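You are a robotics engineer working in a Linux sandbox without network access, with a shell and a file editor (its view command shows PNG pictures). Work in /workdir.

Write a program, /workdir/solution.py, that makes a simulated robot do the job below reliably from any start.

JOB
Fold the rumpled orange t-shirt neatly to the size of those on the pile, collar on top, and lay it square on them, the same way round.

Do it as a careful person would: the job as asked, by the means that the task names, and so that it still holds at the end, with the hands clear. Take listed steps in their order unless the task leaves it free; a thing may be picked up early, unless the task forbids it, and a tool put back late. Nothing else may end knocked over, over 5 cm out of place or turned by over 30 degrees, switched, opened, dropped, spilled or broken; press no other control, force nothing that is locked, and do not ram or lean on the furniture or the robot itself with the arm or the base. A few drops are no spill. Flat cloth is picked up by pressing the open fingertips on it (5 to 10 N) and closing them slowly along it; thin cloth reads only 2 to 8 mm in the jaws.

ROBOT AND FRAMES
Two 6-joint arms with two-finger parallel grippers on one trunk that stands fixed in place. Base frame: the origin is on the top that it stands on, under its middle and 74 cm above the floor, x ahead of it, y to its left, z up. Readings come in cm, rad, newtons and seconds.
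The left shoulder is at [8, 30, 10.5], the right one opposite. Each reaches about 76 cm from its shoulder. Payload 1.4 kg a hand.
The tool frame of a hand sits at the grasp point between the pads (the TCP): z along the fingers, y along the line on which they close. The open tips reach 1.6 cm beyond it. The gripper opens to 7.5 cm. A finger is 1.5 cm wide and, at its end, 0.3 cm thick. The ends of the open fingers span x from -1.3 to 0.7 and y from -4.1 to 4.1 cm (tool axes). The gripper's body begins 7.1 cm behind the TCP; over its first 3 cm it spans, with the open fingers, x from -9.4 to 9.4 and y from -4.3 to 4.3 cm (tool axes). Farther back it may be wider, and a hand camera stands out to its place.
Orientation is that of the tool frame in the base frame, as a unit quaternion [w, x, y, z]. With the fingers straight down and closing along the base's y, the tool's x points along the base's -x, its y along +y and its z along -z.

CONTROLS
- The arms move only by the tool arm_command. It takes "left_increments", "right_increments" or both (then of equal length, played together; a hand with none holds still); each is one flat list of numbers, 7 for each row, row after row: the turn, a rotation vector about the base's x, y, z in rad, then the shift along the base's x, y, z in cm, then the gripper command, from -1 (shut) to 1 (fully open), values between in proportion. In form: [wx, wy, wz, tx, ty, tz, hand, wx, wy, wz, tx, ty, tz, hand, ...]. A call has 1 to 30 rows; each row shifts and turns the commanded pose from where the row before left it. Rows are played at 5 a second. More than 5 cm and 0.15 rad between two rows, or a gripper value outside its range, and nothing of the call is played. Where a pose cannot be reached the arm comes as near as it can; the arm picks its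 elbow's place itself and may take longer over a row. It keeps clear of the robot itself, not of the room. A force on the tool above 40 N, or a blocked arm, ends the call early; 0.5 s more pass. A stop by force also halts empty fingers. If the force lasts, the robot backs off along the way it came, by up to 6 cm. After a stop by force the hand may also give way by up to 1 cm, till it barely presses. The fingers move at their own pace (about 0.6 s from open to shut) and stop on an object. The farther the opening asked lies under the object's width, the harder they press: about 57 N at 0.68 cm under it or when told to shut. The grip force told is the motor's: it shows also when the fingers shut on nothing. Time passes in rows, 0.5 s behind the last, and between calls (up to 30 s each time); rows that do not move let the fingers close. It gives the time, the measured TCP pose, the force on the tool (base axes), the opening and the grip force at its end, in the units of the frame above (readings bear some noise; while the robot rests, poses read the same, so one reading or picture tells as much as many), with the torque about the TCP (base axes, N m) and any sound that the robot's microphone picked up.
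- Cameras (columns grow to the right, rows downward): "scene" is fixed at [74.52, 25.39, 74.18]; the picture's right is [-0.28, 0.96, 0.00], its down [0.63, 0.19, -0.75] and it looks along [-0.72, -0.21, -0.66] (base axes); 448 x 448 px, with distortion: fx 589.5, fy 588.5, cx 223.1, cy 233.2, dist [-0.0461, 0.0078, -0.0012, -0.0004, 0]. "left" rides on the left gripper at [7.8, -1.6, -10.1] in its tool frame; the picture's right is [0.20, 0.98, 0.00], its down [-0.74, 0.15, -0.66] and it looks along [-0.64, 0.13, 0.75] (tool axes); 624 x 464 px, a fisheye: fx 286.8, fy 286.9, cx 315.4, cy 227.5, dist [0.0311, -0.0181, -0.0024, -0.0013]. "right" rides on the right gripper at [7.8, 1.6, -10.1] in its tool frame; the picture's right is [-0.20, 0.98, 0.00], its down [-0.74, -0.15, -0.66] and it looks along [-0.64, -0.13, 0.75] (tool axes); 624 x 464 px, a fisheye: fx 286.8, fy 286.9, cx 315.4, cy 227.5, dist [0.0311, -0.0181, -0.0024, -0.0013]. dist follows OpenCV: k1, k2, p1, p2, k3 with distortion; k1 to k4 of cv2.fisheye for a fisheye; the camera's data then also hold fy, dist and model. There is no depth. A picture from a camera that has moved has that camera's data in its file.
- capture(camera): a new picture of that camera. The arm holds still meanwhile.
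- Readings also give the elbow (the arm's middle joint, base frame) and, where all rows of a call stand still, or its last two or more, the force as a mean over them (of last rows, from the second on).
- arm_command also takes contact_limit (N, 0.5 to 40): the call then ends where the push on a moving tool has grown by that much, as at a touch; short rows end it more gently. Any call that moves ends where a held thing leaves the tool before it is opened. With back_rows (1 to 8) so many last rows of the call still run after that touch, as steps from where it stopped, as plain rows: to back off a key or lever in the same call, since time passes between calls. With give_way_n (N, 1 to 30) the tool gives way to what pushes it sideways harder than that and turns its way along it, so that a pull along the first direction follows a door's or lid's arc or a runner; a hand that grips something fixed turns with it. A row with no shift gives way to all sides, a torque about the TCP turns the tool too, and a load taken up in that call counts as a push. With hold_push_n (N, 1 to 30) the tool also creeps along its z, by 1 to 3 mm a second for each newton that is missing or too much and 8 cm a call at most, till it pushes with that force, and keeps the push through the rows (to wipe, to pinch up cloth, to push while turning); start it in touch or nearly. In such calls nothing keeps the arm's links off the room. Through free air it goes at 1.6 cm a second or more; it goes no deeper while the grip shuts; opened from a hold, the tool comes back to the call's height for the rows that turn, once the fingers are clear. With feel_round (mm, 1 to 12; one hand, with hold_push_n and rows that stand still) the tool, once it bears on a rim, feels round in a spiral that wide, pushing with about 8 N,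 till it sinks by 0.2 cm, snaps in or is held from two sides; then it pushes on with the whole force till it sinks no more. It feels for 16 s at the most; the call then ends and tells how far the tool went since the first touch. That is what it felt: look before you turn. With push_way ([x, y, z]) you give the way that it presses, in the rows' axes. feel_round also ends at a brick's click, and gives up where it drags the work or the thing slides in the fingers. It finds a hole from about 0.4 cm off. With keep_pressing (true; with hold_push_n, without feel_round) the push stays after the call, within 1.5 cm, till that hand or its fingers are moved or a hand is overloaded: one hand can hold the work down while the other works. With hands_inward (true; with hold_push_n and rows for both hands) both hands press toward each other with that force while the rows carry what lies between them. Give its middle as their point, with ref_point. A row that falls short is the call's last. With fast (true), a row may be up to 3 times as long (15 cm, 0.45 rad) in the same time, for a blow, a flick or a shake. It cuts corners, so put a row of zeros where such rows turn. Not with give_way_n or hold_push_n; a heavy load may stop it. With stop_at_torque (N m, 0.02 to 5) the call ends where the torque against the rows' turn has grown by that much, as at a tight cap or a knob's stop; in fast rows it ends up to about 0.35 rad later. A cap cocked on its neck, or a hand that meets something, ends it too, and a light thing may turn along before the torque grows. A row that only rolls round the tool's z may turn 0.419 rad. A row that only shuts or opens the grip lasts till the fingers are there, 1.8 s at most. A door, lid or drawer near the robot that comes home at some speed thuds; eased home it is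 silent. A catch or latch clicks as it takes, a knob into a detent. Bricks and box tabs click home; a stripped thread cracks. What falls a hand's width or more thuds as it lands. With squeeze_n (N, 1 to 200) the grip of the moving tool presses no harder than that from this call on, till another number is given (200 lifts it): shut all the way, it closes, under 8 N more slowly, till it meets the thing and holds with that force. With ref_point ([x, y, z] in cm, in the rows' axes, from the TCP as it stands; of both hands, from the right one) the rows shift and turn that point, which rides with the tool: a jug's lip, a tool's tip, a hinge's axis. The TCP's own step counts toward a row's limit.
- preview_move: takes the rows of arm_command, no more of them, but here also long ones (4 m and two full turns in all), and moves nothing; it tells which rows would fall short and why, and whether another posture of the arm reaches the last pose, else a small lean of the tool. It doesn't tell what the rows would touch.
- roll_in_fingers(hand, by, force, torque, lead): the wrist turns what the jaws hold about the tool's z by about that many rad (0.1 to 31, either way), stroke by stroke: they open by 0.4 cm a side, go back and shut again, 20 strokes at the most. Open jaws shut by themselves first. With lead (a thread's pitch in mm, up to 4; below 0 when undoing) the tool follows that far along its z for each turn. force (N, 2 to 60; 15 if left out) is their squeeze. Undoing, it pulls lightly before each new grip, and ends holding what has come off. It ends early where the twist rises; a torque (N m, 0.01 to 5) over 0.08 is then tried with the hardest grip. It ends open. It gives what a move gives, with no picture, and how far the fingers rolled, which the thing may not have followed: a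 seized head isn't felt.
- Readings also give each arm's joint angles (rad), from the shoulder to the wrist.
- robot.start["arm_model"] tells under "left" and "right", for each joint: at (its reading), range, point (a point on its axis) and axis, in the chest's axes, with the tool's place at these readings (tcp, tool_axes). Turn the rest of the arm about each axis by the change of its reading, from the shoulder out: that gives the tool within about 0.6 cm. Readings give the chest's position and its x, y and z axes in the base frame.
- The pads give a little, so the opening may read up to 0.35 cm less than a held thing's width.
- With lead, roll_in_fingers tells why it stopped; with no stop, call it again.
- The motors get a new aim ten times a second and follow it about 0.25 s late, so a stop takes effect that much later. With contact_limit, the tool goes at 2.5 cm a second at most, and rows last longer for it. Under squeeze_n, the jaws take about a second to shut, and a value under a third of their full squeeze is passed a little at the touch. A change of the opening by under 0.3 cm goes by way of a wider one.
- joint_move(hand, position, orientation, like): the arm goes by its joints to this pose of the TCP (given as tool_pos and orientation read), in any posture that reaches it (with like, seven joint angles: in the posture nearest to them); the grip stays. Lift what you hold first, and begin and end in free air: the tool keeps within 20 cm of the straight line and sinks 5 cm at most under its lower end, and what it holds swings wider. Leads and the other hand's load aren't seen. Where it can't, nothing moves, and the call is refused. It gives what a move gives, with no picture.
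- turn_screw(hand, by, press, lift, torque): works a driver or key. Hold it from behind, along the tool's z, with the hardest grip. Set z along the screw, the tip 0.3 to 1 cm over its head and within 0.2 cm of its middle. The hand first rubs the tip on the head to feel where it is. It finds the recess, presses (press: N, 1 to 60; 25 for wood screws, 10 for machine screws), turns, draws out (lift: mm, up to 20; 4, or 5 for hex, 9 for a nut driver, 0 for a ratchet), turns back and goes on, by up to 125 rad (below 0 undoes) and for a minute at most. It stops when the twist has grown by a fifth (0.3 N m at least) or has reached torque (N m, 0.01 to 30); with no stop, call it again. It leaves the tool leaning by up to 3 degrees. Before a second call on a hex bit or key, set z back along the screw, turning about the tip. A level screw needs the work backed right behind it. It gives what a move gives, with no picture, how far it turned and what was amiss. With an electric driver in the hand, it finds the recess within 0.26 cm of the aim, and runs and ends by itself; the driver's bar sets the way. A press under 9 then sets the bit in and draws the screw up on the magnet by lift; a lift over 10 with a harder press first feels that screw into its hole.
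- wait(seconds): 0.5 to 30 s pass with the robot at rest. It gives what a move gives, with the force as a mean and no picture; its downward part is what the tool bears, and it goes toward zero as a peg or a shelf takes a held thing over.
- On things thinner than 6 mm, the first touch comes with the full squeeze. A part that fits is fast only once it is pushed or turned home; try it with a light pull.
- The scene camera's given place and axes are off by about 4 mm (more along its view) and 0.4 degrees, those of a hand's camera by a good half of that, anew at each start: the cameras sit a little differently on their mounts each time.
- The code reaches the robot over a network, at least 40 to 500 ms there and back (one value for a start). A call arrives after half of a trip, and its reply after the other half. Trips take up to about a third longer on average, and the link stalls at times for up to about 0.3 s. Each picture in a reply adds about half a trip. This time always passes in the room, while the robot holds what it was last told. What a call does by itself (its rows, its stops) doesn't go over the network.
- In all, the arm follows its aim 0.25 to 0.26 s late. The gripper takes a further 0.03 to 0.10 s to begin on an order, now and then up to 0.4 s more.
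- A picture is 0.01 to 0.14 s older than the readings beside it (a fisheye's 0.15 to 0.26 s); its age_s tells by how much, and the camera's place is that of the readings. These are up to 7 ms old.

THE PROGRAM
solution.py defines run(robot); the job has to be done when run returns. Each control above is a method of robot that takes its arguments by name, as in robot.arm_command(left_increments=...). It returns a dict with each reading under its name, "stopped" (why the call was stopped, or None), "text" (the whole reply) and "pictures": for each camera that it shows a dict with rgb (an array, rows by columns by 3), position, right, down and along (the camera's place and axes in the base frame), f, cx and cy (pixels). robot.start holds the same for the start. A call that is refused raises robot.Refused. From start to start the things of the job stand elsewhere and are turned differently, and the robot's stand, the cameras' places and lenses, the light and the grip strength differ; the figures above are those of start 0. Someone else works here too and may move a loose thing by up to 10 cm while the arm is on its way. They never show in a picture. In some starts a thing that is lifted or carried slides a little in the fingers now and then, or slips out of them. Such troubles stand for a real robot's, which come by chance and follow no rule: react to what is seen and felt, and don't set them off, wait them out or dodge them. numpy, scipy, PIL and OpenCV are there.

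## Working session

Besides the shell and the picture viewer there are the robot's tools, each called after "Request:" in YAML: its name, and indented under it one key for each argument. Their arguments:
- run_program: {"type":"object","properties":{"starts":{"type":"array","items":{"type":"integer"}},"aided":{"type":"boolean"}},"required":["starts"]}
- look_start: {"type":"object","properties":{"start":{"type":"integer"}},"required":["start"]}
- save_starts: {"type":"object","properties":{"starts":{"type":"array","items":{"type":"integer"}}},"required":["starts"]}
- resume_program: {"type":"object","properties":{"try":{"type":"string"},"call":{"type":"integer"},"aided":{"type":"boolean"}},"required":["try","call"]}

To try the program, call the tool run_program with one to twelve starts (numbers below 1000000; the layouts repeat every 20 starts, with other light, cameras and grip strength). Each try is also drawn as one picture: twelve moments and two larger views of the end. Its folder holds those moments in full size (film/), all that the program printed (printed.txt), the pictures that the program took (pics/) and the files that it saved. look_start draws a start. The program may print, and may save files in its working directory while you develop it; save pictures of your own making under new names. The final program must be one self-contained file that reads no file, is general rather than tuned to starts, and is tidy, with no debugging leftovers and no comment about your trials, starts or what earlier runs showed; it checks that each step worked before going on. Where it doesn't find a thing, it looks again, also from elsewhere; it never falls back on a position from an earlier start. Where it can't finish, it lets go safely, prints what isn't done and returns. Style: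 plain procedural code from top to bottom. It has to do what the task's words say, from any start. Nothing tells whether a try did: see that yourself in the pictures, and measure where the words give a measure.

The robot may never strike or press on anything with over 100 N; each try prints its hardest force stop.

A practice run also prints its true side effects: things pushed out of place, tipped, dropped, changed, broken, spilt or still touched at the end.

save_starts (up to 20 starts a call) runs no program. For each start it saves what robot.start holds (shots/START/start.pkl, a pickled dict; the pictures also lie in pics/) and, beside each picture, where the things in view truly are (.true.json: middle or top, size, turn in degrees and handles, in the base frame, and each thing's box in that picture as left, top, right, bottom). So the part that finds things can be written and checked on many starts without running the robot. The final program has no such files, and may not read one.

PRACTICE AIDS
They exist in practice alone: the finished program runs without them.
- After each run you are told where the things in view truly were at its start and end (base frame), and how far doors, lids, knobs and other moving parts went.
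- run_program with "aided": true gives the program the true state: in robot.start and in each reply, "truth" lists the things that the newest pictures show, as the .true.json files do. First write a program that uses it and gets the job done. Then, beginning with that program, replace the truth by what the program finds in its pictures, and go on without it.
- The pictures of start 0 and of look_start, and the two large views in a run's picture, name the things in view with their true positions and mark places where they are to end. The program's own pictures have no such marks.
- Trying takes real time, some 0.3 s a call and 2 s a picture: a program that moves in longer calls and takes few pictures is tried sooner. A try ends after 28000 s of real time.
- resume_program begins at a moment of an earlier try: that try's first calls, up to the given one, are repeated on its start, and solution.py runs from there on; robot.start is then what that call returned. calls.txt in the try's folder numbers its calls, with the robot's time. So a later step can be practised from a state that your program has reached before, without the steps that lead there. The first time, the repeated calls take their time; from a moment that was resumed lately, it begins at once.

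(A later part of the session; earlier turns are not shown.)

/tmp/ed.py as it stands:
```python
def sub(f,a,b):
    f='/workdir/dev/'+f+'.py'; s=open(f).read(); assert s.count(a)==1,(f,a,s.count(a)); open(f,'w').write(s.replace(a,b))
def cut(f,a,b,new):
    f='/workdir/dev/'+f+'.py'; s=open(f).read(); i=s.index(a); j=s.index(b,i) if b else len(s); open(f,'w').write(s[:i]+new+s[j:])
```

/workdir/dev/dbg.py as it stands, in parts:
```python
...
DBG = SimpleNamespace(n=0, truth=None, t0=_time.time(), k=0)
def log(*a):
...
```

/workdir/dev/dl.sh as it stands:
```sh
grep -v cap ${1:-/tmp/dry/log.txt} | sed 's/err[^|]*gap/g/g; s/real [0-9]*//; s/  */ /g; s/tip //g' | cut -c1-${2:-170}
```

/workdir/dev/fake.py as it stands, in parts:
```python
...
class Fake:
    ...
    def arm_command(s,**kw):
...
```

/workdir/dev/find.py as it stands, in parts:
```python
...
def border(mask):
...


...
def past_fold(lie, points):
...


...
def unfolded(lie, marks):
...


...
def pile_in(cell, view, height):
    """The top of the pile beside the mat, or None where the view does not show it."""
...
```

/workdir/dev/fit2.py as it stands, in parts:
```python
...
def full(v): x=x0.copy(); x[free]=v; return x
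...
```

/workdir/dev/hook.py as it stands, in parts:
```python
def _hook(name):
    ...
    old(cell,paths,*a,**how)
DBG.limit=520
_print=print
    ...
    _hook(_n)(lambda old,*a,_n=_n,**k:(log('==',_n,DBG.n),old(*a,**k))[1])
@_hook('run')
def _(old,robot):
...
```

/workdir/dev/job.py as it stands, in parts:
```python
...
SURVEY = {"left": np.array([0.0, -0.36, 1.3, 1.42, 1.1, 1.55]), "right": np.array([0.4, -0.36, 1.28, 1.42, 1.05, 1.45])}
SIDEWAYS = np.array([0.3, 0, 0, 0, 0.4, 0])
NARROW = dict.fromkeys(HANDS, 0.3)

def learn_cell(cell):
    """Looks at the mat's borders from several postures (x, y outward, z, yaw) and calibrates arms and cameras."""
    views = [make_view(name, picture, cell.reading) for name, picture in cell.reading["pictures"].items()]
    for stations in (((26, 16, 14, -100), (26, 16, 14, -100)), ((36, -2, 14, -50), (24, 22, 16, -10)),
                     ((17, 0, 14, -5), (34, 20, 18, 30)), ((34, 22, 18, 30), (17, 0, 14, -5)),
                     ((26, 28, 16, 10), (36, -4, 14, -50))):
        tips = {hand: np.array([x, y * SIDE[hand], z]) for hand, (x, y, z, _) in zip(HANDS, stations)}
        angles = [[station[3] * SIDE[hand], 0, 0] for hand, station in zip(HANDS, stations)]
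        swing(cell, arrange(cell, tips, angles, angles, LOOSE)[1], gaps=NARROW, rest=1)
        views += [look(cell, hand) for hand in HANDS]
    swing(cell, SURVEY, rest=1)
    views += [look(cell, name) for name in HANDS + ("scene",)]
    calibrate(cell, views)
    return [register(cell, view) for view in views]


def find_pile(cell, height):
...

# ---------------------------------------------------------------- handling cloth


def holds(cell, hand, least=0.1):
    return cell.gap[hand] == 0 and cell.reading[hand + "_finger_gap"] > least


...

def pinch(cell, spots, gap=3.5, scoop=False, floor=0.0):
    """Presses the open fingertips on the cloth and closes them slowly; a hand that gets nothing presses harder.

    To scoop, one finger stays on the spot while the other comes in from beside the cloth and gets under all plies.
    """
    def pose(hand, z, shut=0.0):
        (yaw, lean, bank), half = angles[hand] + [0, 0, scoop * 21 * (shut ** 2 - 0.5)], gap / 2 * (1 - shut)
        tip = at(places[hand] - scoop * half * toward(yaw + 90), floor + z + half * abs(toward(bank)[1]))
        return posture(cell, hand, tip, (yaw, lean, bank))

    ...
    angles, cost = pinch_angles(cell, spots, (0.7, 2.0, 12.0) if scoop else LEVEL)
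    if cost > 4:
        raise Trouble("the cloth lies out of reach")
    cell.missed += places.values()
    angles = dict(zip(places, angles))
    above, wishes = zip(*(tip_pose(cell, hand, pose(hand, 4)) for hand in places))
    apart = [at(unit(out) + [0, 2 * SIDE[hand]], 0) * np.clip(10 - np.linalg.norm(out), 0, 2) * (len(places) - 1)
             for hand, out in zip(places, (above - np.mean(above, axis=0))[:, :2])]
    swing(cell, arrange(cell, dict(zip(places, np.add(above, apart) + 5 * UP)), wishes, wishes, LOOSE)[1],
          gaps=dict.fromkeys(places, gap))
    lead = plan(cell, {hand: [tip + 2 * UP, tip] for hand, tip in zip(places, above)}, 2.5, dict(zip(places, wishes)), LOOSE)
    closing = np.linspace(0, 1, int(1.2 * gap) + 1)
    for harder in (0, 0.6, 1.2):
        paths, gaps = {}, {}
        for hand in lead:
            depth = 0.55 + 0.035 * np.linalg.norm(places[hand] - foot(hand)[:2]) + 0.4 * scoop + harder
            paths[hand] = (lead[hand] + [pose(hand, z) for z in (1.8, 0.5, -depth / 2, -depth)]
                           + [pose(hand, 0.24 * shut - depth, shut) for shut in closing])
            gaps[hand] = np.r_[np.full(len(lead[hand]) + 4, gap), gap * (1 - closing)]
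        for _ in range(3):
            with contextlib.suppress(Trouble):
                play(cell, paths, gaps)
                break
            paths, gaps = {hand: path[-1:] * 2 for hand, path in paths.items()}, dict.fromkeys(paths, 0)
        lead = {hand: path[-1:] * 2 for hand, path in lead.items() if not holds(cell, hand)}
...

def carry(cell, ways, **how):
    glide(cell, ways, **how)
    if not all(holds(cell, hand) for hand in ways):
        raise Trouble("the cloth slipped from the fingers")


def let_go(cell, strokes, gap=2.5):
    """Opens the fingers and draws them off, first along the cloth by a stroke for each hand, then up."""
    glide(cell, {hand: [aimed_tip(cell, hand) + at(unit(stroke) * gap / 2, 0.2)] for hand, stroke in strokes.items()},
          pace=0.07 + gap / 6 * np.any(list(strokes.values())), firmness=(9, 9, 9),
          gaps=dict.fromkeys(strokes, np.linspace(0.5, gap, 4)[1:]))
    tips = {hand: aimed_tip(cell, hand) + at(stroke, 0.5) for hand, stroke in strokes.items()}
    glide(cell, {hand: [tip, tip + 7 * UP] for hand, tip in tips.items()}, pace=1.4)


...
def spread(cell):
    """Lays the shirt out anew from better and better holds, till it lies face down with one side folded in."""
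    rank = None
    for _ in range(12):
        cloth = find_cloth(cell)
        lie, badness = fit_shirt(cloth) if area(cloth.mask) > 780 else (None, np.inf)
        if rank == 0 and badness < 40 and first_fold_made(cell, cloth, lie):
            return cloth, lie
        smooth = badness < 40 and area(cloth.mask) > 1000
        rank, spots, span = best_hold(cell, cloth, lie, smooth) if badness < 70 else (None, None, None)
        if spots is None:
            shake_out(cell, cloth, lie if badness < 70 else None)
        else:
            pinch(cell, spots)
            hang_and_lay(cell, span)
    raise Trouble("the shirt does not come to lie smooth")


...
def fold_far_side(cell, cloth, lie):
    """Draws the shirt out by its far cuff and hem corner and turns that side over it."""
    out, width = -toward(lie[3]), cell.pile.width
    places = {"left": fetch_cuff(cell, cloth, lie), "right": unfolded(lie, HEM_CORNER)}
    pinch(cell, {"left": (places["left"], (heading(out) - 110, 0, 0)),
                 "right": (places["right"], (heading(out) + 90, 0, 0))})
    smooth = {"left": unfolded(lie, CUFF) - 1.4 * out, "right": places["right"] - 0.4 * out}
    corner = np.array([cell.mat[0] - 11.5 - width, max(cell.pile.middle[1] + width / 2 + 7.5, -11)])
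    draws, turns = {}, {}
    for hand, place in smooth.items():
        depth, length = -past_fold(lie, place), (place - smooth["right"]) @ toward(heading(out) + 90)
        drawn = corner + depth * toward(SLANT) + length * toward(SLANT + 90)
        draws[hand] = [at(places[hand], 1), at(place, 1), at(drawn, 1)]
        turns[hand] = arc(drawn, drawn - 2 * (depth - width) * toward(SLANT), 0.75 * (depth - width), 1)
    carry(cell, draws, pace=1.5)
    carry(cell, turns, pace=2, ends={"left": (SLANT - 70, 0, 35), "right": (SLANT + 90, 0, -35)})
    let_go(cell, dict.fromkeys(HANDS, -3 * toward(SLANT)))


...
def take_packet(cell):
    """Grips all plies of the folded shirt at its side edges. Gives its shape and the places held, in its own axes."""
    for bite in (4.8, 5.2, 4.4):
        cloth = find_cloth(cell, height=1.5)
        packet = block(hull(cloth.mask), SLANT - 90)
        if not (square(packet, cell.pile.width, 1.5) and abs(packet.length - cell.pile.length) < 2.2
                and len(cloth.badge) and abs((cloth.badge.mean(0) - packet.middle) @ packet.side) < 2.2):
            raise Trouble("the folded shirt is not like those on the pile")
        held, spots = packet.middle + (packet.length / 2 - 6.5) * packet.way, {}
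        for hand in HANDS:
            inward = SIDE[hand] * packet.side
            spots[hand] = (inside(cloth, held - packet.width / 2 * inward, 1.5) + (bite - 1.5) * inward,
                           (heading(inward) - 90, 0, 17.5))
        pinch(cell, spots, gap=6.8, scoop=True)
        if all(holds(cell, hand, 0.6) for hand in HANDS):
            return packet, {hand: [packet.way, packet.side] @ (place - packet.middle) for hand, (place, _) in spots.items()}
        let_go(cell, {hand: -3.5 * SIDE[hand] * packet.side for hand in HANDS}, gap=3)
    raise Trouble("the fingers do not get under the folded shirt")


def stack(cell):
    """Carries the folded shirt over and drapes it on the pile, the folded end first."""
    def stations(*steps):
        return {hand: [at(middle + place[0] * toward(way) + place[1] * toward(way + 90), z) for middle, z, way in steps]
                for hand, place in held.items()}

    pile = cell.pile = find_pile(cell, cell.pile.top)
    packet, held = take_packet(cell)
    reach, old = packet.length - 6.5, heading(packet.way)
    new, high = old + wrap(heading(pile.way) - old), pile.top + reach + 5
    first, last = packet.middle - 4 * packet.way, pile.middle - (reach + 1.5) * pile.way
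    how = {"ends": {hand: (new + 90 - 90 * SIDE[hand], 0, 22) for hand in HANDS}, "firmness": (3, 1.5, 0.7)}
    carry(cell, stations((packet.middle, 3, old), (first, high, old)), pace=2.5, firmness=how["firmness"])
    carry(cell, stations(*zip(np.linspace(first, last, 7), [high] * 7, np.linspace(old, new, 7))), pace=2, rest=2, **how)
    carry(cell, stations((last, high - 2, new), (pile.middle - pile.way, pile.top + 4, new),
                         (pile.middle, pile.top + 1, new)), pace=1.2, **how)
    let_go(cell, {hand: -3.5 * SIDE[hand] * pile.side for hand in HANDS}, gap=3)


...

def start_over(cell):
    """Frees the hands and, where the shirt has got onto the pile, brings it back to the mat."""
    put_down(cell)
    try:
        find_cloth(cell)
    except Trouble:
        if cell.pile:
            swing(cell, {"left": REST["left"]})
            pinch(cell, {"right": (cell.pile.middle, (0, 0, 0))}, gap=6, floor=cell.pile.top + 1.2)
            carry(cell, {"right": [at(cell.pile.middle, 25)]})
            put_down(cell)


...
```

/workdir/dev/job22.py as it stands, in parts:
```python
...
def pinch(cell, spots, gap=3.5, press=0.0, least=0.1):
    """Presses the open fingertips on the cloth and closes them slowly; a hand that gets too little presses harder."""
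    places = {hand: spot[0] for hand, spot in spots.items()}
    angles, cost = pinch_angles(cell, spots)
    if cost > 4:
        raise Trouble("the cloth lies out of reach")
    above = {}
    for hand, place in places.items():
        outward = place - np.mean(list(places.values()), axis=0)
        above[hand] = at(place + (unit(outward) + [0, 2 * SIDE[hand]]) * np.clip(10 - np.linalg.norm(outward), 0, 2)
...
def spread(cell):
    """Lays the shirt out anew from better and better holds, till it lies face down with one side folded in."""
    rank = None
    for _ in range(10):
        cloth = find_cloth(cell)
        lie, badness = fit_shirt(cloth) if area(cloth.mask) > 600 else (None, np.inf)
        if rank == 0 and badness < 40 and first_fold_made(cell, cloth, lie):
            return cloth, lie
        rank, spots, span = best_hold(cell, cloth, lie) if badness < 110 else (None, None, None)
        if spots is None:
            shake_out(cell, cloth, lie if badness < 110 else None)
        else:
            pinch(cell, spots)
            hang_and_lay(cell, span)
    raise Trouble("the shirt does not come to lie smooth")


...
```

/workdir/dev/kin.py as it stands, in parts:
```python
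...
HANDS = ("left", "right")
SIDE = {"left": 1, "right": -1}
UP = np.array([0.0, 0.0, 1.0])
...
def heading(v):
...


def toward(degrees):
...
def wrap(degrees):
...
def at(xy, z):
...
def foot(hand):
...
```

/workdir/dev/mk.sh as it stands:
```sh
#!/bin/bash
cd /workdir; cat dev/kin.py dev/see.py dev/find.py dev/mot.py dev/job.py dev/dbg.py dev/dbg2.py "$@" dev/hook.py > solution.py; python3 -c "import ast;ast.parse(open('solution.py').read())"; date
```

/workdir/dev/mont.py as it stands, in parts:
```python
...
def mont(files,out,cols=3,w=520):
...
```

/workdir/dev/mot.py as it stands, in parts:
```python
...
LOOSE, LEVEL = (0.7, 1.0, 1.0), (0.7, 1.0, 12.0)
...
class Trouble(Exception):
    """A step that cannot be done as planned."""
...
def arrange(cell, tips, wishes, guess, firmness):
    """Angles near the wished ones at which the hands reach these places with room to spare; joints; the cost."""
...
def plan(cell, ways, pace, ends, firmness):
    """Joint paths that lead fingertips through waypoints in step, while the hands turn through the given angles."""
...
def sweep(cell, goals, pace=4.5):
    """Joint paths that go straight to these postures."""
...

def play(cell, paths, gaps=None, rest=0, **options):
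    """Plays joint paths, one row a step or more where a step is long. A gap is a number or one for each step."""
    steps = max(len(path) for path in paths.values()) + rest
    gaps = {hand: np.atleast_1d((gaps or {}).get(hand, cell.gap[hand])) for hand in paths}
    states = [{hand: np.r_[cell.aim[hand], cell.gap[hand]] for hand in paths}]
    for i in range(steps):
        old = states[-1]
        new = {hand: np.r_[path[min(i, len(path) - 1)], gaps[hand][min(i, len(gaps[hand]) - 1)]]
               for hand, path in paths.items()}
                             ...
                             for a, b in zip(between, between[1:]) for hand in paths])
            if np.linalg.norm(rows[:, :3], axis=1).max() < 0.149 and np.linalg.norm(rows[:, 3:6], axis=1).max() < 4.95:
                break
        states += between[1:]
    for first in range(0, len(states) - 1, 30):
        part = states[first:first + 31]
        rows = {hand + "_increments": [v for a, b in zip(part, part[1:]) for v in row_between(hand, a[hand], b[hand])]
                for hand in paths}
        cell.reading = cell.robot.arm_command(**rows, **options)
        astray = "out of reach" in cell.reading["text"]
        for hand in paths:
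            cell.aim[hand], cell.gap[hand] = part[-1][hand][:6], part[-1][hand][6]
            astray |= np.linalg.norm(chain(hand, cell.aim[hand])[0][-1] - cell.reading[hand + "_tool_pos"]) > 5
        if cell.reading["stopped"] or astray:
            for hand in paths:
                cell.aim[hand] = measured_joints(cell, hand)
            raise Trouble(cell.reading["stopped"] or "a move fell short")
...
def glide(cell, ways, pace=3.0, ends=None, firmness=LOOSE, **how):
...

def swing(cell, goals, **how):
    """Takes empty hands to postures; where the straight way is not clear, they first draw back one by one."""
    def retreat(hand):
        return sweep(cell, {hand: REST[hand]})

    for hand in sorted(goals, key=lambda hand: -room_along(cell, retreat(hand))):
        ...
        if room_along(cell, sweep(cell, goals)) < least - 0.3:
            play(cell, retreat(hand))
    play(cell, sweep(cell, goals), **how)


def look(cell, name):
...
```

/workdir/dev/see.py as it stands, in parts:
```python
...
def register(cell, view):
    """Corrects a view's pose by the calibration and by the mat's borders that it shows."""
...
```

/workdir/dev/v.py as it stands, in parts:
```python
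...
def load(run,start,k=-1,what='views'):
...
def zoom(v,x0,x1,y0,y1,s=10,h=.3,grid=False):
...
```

View /workdir/pics/t.png

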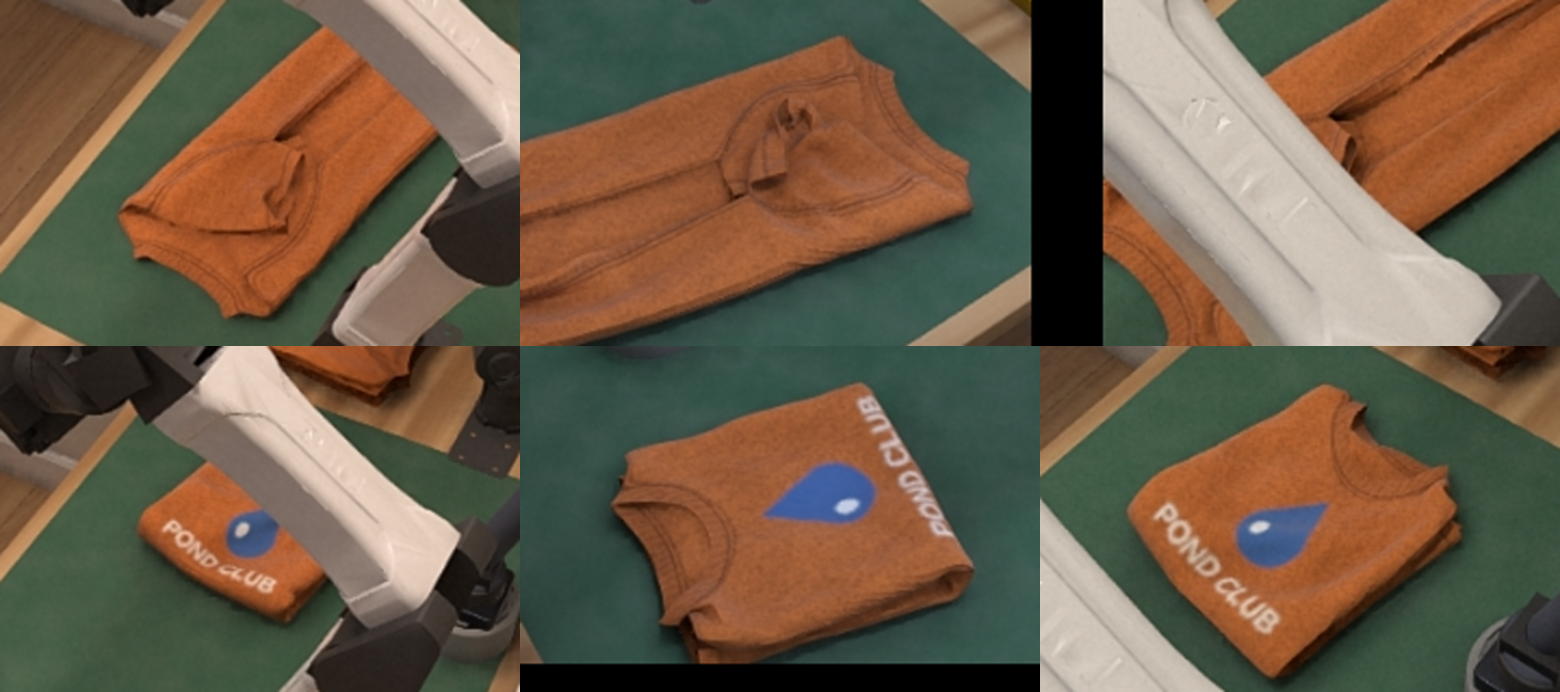

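```bash
cd /workdir; for s in 1 2 5 8 9 15 17 18 19; do echo -n "$s: "; grep -A16 -m1 "== fold_in_half" runs/023_start$s/log.txt | grep -A4 "^pinch" | tail -3 | sed 's/.*rows [0-9]* *| l tip\([^]]*\]\).*gap \([0-9.]*\) | r tip\([^]]*\]\).*gap/\1 \2 \3/; s/  */ /g' | tr '\n' '|'; echo; done; python3 - <<'EOF'
exec(open('/workdir/dev/v.py').read())
vs=pickle.load(open(f'/workdir/runs/023_start9/117_views.pkl','rb')); ims=[zoom(v,8,38,-19,11,14,2.5) for v in vs]
mont(ims,'/workdir/pics/t.png',3,400)
EOF
```

```text
1: ROOM -1.2 [((30, 4), -1.2), ((30, 4), 0.1)]| [38.4 22.6 0.2] 0.29 [23.9 27.8 0.7] 0.32| [38.6 26.9 1.3] 0.28 [24.1 30.4 2.2] 0.32|
2: ROOM -1.3 [((30, 4), -1.3), ((30, 4), 0.0)]| [35.4 22.9 0.5] 0.22 [20.7 27.4 1.1] 0.34| [35.7 27.6 1.3] 0.22 [21. 30. 2.3] 0.31|
5: ROOM -1.3 [((30, 4), -1.3), ((30, 4), 0.0)]| [36.1 23.4 0.3] 0.33 [22.3 27.4 1. ] 0.3| [36.3 27.8 1.3] 0.3 [22.3 30.1 2.4] 0.3|
8: ROOM -1.2 [((30, 4), -1.2), ((30, 4), 0.1)]| [36.1 22.2 0.2] 0.26 [22.6 27.7 0.9] 0.33| [36. 26.5 1.3] 0.26 [22.5 30. 2.1] 0.33|
9: ROOM -1.5 [((30, 4), -1.5), ((30, 4), -0.1)]| [34.5 23.4 0.1] 0.32 [21.1 28.3 1. ] 0.36| [34.7 27.8 1. ] 0.32 [21.2 30.4 1.9] 0.36|
15: ROOM -1.3 [((30, 4), -1.3), ((30, 4), 0.0)]| [35.3 22.8 0.3] 0.61 [20.7 27.8 0.7] 0.3| [35.4 27.4 1.3] 0.32 [20.8 30.2 2.2] 0.29|
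17: ROOM -1.4 [((30, 4), -1.4), ((30, 4), -0.0)]| [35.5 23.7 0.4] 0.31 [20.5 26.6 0.8] 0.33| [35.2 28.1 1.1] 0.29 [20.7 29.1 2.3] 0.33|
18: ROOM -1.3 [((30, 4), -1.3), ((30, 4), 0.1)]| [36.4 23.9 0.5] 0.24 [23. 27.3 1. ] 0.32| [36.6 28.3 1.5] 0.24 [23.2 29.9 2.5] 0.32|
19: ROOM -1.0 [((30, 4), -1.0), ((30, 4), 0.2)]| [36.4 25.1 0.1] 0.26 [25.1 28.6 0.9] 0.33| [36.8 29.1 1.3] 0.26 [25.4 30.8 2. ] 0.33|
```

View /workdir/pics/t.png

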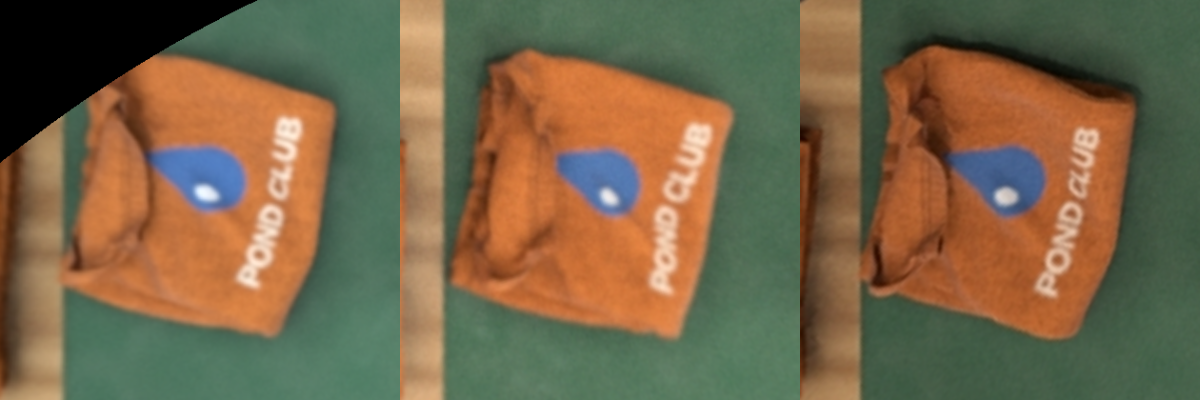

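```bash
cd /workdir/dev; cat > /tmp/e3.py <<'EOF'
exec(open('/tmp/ed.py').read())
sub('mot','def swing(cell, goals, **how):\n    """Takes empty hands to postures; where the straight way is not clear, they first draw back one by one."""',
 'def swing(cell, goals, gap=None, rest=0):\n    """Takes empty hands to postures and sets their gap there; where the way is not clear, they first draw back."""')
sub('mot','    play(cell, sweep(cell, goals), **how)\n','''    paths = sweep(cell, goals)
    play(cell, paths, gap and {hand: [cell.gap[hand]] * (len(path) - 3) + [gap] for hand, path in paths.items()}, rest)
''')
sub('mot','def play(cell, paths, gaps=None, rest=0, **options):','def play(cell, paths, gaps=None, rest=0):')
sub('mot','arm_command(**rows, **options)','arm_command(**rows)')
s=open('job.py').read().replace('gaps=NARROW','gap=NARROW').replace('NARROW = dict.fromkeys(HANDS, 0.3)','NARROW = 0.3'); open('job.py','w').write(s)
sub('job','''wishes, wishes, LOOSE)[1],
          gaps=dict.fromkeys(places, gap))''','wishes, wishes, LOOSE)[1], gap)')
sub('job','def pinch(cell, spots, gap=3.5, scoop=False, floor=0.0):','def pinch(cell, spots, gap=3.5, least=ONE_PLY, scoop=False, floor=0.0):')
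sub('job','a hand that gets nothing presses harder.','a hand that gets too little presses harder.')
sub('job','''def holds(cell, hand, least=0.1):''','''def holds(cell, hand, least=ONE_PLY):''')
sub('job','''handling cloth

''','''handling cloth

ONE_PLY, TWO_PLIES, ALL_PLIES = 0.1, 0.235, 0.6

''')
sub('job','holds(cell, hand, 0.6)','holds(cell, hand, ALL_PLIES)')
cut('job','            paths[hand] = (lead[hand] + [pose','def carry(','''            sinking = np.r_[1.8, np.linspace(0.5, -depth, 3 + 3 * scoop)]
            paths[hand] = (lead[hand] + [pose(hand, z) for z in sinking]
                           + [pose(hand, 0.24 * shut - depth, shut) for shut in closing])
            gaps[hand] = np.r_[np.full(len(lead[hand]) + len(sinking), gap), gap * (1 - closing)]
        for _ in range(3):
            with contextlib.suppress(Trouble):
                play(cell, paths, gaps)
                break
            left = max((gaps[hand] < cell.reading[hand + "_finger_gap"] + 0.1).sum() for hand in paths)
            paths, gaps = ({hand: steps[-left:] for hand, steps in both.items()} for both in (paths, gaps))
        lead = {hand: path[-1:] * 2 for hand, path in lead.items() if not holds(cell, hand, least)}
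        if not lead:
            break
    if not all(holds(cell, hand) for hand in places):
        raise Trouble("the fingers get no hold of the cloth")
    cell.missed.clear()


''')
sub('job','''    glide(cell, {hand: [tip, tip + 7 * UP] for hand, tip in tips.items()}, pace=1.4)''',
'''    paths = plan(cell, {hand: [tip, tip + 7 * UP] for hand, tip in tips.items()}, 1.4, {}, LOOSE)
    play(cell, paths, {hand: [gap] * (len(path) - 3) + [gap + 1, gap + 2] for hand, path in paths.items()})''')
sub('job','lie if badness < 70 else None','lie if badness < 110 else None')
sub('job','            pinch(cell, spots)\n            hang','            pinch(cell, spots, least=TWO_PLIES)\n            hang')
sub('job','''    out, width = -toward(lie[3]), cell.pile.width
''','''    out, width = -toward(lie[3]), 0.75 * cell.pile.width - 0.5 * past_fold(lie, unfolded(lie, (0, 38)))
''')
sub('job','@ packet.side) < 2.2):','@ packet.side) < 3):')
cut('job','def stack(','def start_over','''def pile_from_above(cell, height):
    """The outline of the pile and all on it, from a camera right over it."""
    tip, angles = at(cell.pile.middle + [1, -3], cell.pile.top + 29.5), [(-116, -20, 42)]
    swing(cell, {"left": SURVEY["left"], "right": SURVEY["right"] + SIDEWAYS})
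    swing(cell, arrange(cell, {"right": tip}, angles, angles, (9, 9, 9))[1], gap=NARROW, rest=1)
    pile = pile_in(cell, register(cell, look(cell, "right")), height)
    if pile is None:
        raise Trouble("the pile does not look as it should")
    return pile


def stack(cell):
    """Carries the folded shirt over and drapes it on the pile, the folded end first."""
    def stations(*steps):
        return {hand: [at(middle + place[0] * toward(way) + place[1] * toward(way + 90), z) for middle, z, way in steps]
                for hand, place in held.items()}

    pile, (packet, held) = cell.pile, take_packet(cell)
    reach, old = packet.length - 6.5, heading(packet.way)
    new, high = old + wrap(heading(pile.way) - old), pile.top + reach + 5
    # The farther the left arm reaches, the more the hands tilt and the more the shirt hangs to the right.
    askew = 0.15 * max(np.linalg.norm(pile.middle - foot("left")[:2]) - 56, 0)
    goal = pile.middle + [0, 0.5 + 0.2 * askew]
    first, last = packet.middle - 4 * packet.way, goal + [0, askew] - (reach + 1.2) * pile.way
    how = {"ends": {hand: (new + 90 - 90 * SIDE[hand], 0, 22) for hand in HANDS}, "firmness": (3, 1.5, 0.7)}
    carry(cell, stations((packet.middle, 3, old), (first, high, old)), pace=2.5, firmness=how["firmness"])
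    carry(cell, stations(*zip(np.linspace(first, last, 7), [high] * 7, np.linspace(old, new, 7))), pace=2, rest=2, **how)
    carry(cell, stations((last, high - 2, new), (goal - pile.way, pile.top + 4, new), (goal, pile.top + 1, new)),
          pace=1.2, **how)
    let_go(cell, {hand: -3.5 * SIDE[hand] * pile.side for hand in HANDS}, gap=3)


def check_pile(cell, old):
    """Makes sure that the pile's outline has hardly grown and that the print on top lies where it did before."""
    new = pile_from_above(cell, old.top + 2.5)
    overhang = abs((border(new.mask) - old.middle) @ np.transpose([old.way, old.side])) - [old.length / 2, old.width / 2]
    if overhang.max() > 2.4 or np.linalg.norm(new.badge - old.badge) > 2.8:
        raise Trouble("the shirt does not lie square on the pile")


''')
sub('job','''            stack(cell)
            check_pile(cell)
''','''            cell.pile = find_pile(cell, cell.pile.top)
            outline = pile_from_above(cell, cell.pile.top)
            stack(cell)
            check_pile(cell, outline)
''')
sub('hook','DBG.limit=520','DBG.limit=600')
sub('hook',"@_hook('run')","""@_hook('pile_from_above')
def _(old,cell,h):
    p=old(cell,h)
    if h==cell.pile.top: DBG.old=p; log('topview vs side',p.middle-cell.pile.middle)
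    else: o=DBG.old; d=(border(p.mask)-o.middle)@np.transpose([o.way,o.side]); log('OVER',np.r_[d.max(0),-d.min(0)]-[o.length/2,o.width/2]*2,p.badge-o.badge)
    return p
@_hook('run')""")
EOF
python3 /tmp/e3.py; ./mk.sh; python3 fake.py 0 5; ./dl.sh | grep -E "ROOM|OVER|topview"; ./dl.sh | tail -32 | grep "^#" | cut -c1-110
```

```text
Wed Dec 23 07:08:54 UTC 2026
Done: the shirt lies folded on the pile.
0 ok 279 s 133 calls
Done: the shirt lies folded on the pile.
5 ok 283 s 132 calls
ROOM 0.7 [((22, 1), 0.7)]
ROOM 0.7 [((22, 1), 0.7)]
ROOM -1.2 [((30, 4), -1.2), ((30, 4), 0.1)]
topview vs side [-0.2 0.2]
OVER [-0.66 -0.97 -0.86 -0.57] [-0.47 0.22]
ROOM 0.7 [((22, 1), 0.7)]
ROOM 0.7 [((22, 1), 0.7)]
ROOM -1.2 [((30, 4), -1.2), ((30, 4), 0.1)]
topview vs side [-0.2 0.3]
OVER [-0.66 -0.97 -0.86 -0.57] [-0.47 0.22]
# 111 t 229.8 rows 21 | l [31.9 -8.3 1.8] [-51 17 25] g 0.7 | r [16.3 -5.2 1.8] [15 31 25] g 0.7 
# 112 t 231.2 rows 3 | l [31.7 -9.3 2. ] [-51 17 25] g 2.0 | r [16.1 -6.2 2. ] [15 31 25] g 2.0 
# 113 t 233.6 rows 8 | l [ 31.1 -12.2 9.5] [-55 21 22] g 4.0 | r [15.5 -9.1 9.5] [13 33 24] g 4.0 
# 114 t 238.4 rows 20 | l [30.1 17.8 39.1] [ 69 -18 -48] g 0.7 | r [21.8 -8.2 37.1] [-40 0 46] g 0.7 
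# 116 t 239.4 rows 1 | l [30.1 17.8 39.1] [ 69 -18 -48] g 0.7 | r [21.8 -8.2 37.1] [-40 0 46] g 0.7 
# 117 t 242.4 rows 11 | r [ 29.7 -40.8 29.5] [-116 -20 42] g 0.7 
# 119 t 245.2 rows 10 | l [30.1 17.8 39.1] [ 69 -18 -48] g 0.7 | r [22.5 -9.1 39.8] [-40 -15 51] g 0.7 
# 123 t 250.8 rows 24 | l [14.3 0.4 9.4] [-102 0 7] g 6.8 | r [ 33.9 -11. 9.4] [78 1 6] g 6.8 
# 124 t 255.6 rows 20 | l [19.6 -4.7 -2. ] [-102 0 28] g 0.7 | r [28.6 -5.9 -1.9] [78 0 28] g 0.7 
# 125 t 258.4 rows 10 | l [20.4 -0.8 20.5] [-102 1 31] g 0.7 | r [29.4 -2. 20.5] [ 78 16 -10] g 0.7 
# 126 t 263.6 rows 22 | l [ 40.7 -30.1 20.5] [-180 -3 62] g 0.7 | r [ 41.3 -39.1 20.5] [-1 20 -1] g 0.7 
# 127 t 269.0 rows 23 | l [ 24. -32.3 1. ] [179 7 34] g 0.7 | r [ 24.5 -41.3 1. ] [0 0 9] g 0.7 
# 128 t 270.4 rows 3 | l [ 24. -30.8 1.2] [179 7 34] g 3.0 | r [ 24.5 -42.8 1.2] [1 0 6] g 3.0 
# 129 t 272.8 rows 8 | l [ 24. -27.3 8.7] [179 7 34] g 5.0 | r [ 24.5 -46.3 8.7] [ 6 -3 -4] g 5.0 
# 130 t 279.6 rows 30 | l [30.1 17.8 39.1] [ 69 -18 -48] g 5.0 | r [21.8 -8.2 37.1] [-40 0 46] g 5.0 
# 131 t 282.6 rows 11 | r [ 29.7 -40.8 29.5] [-116 -20 42] g 0.7 
```

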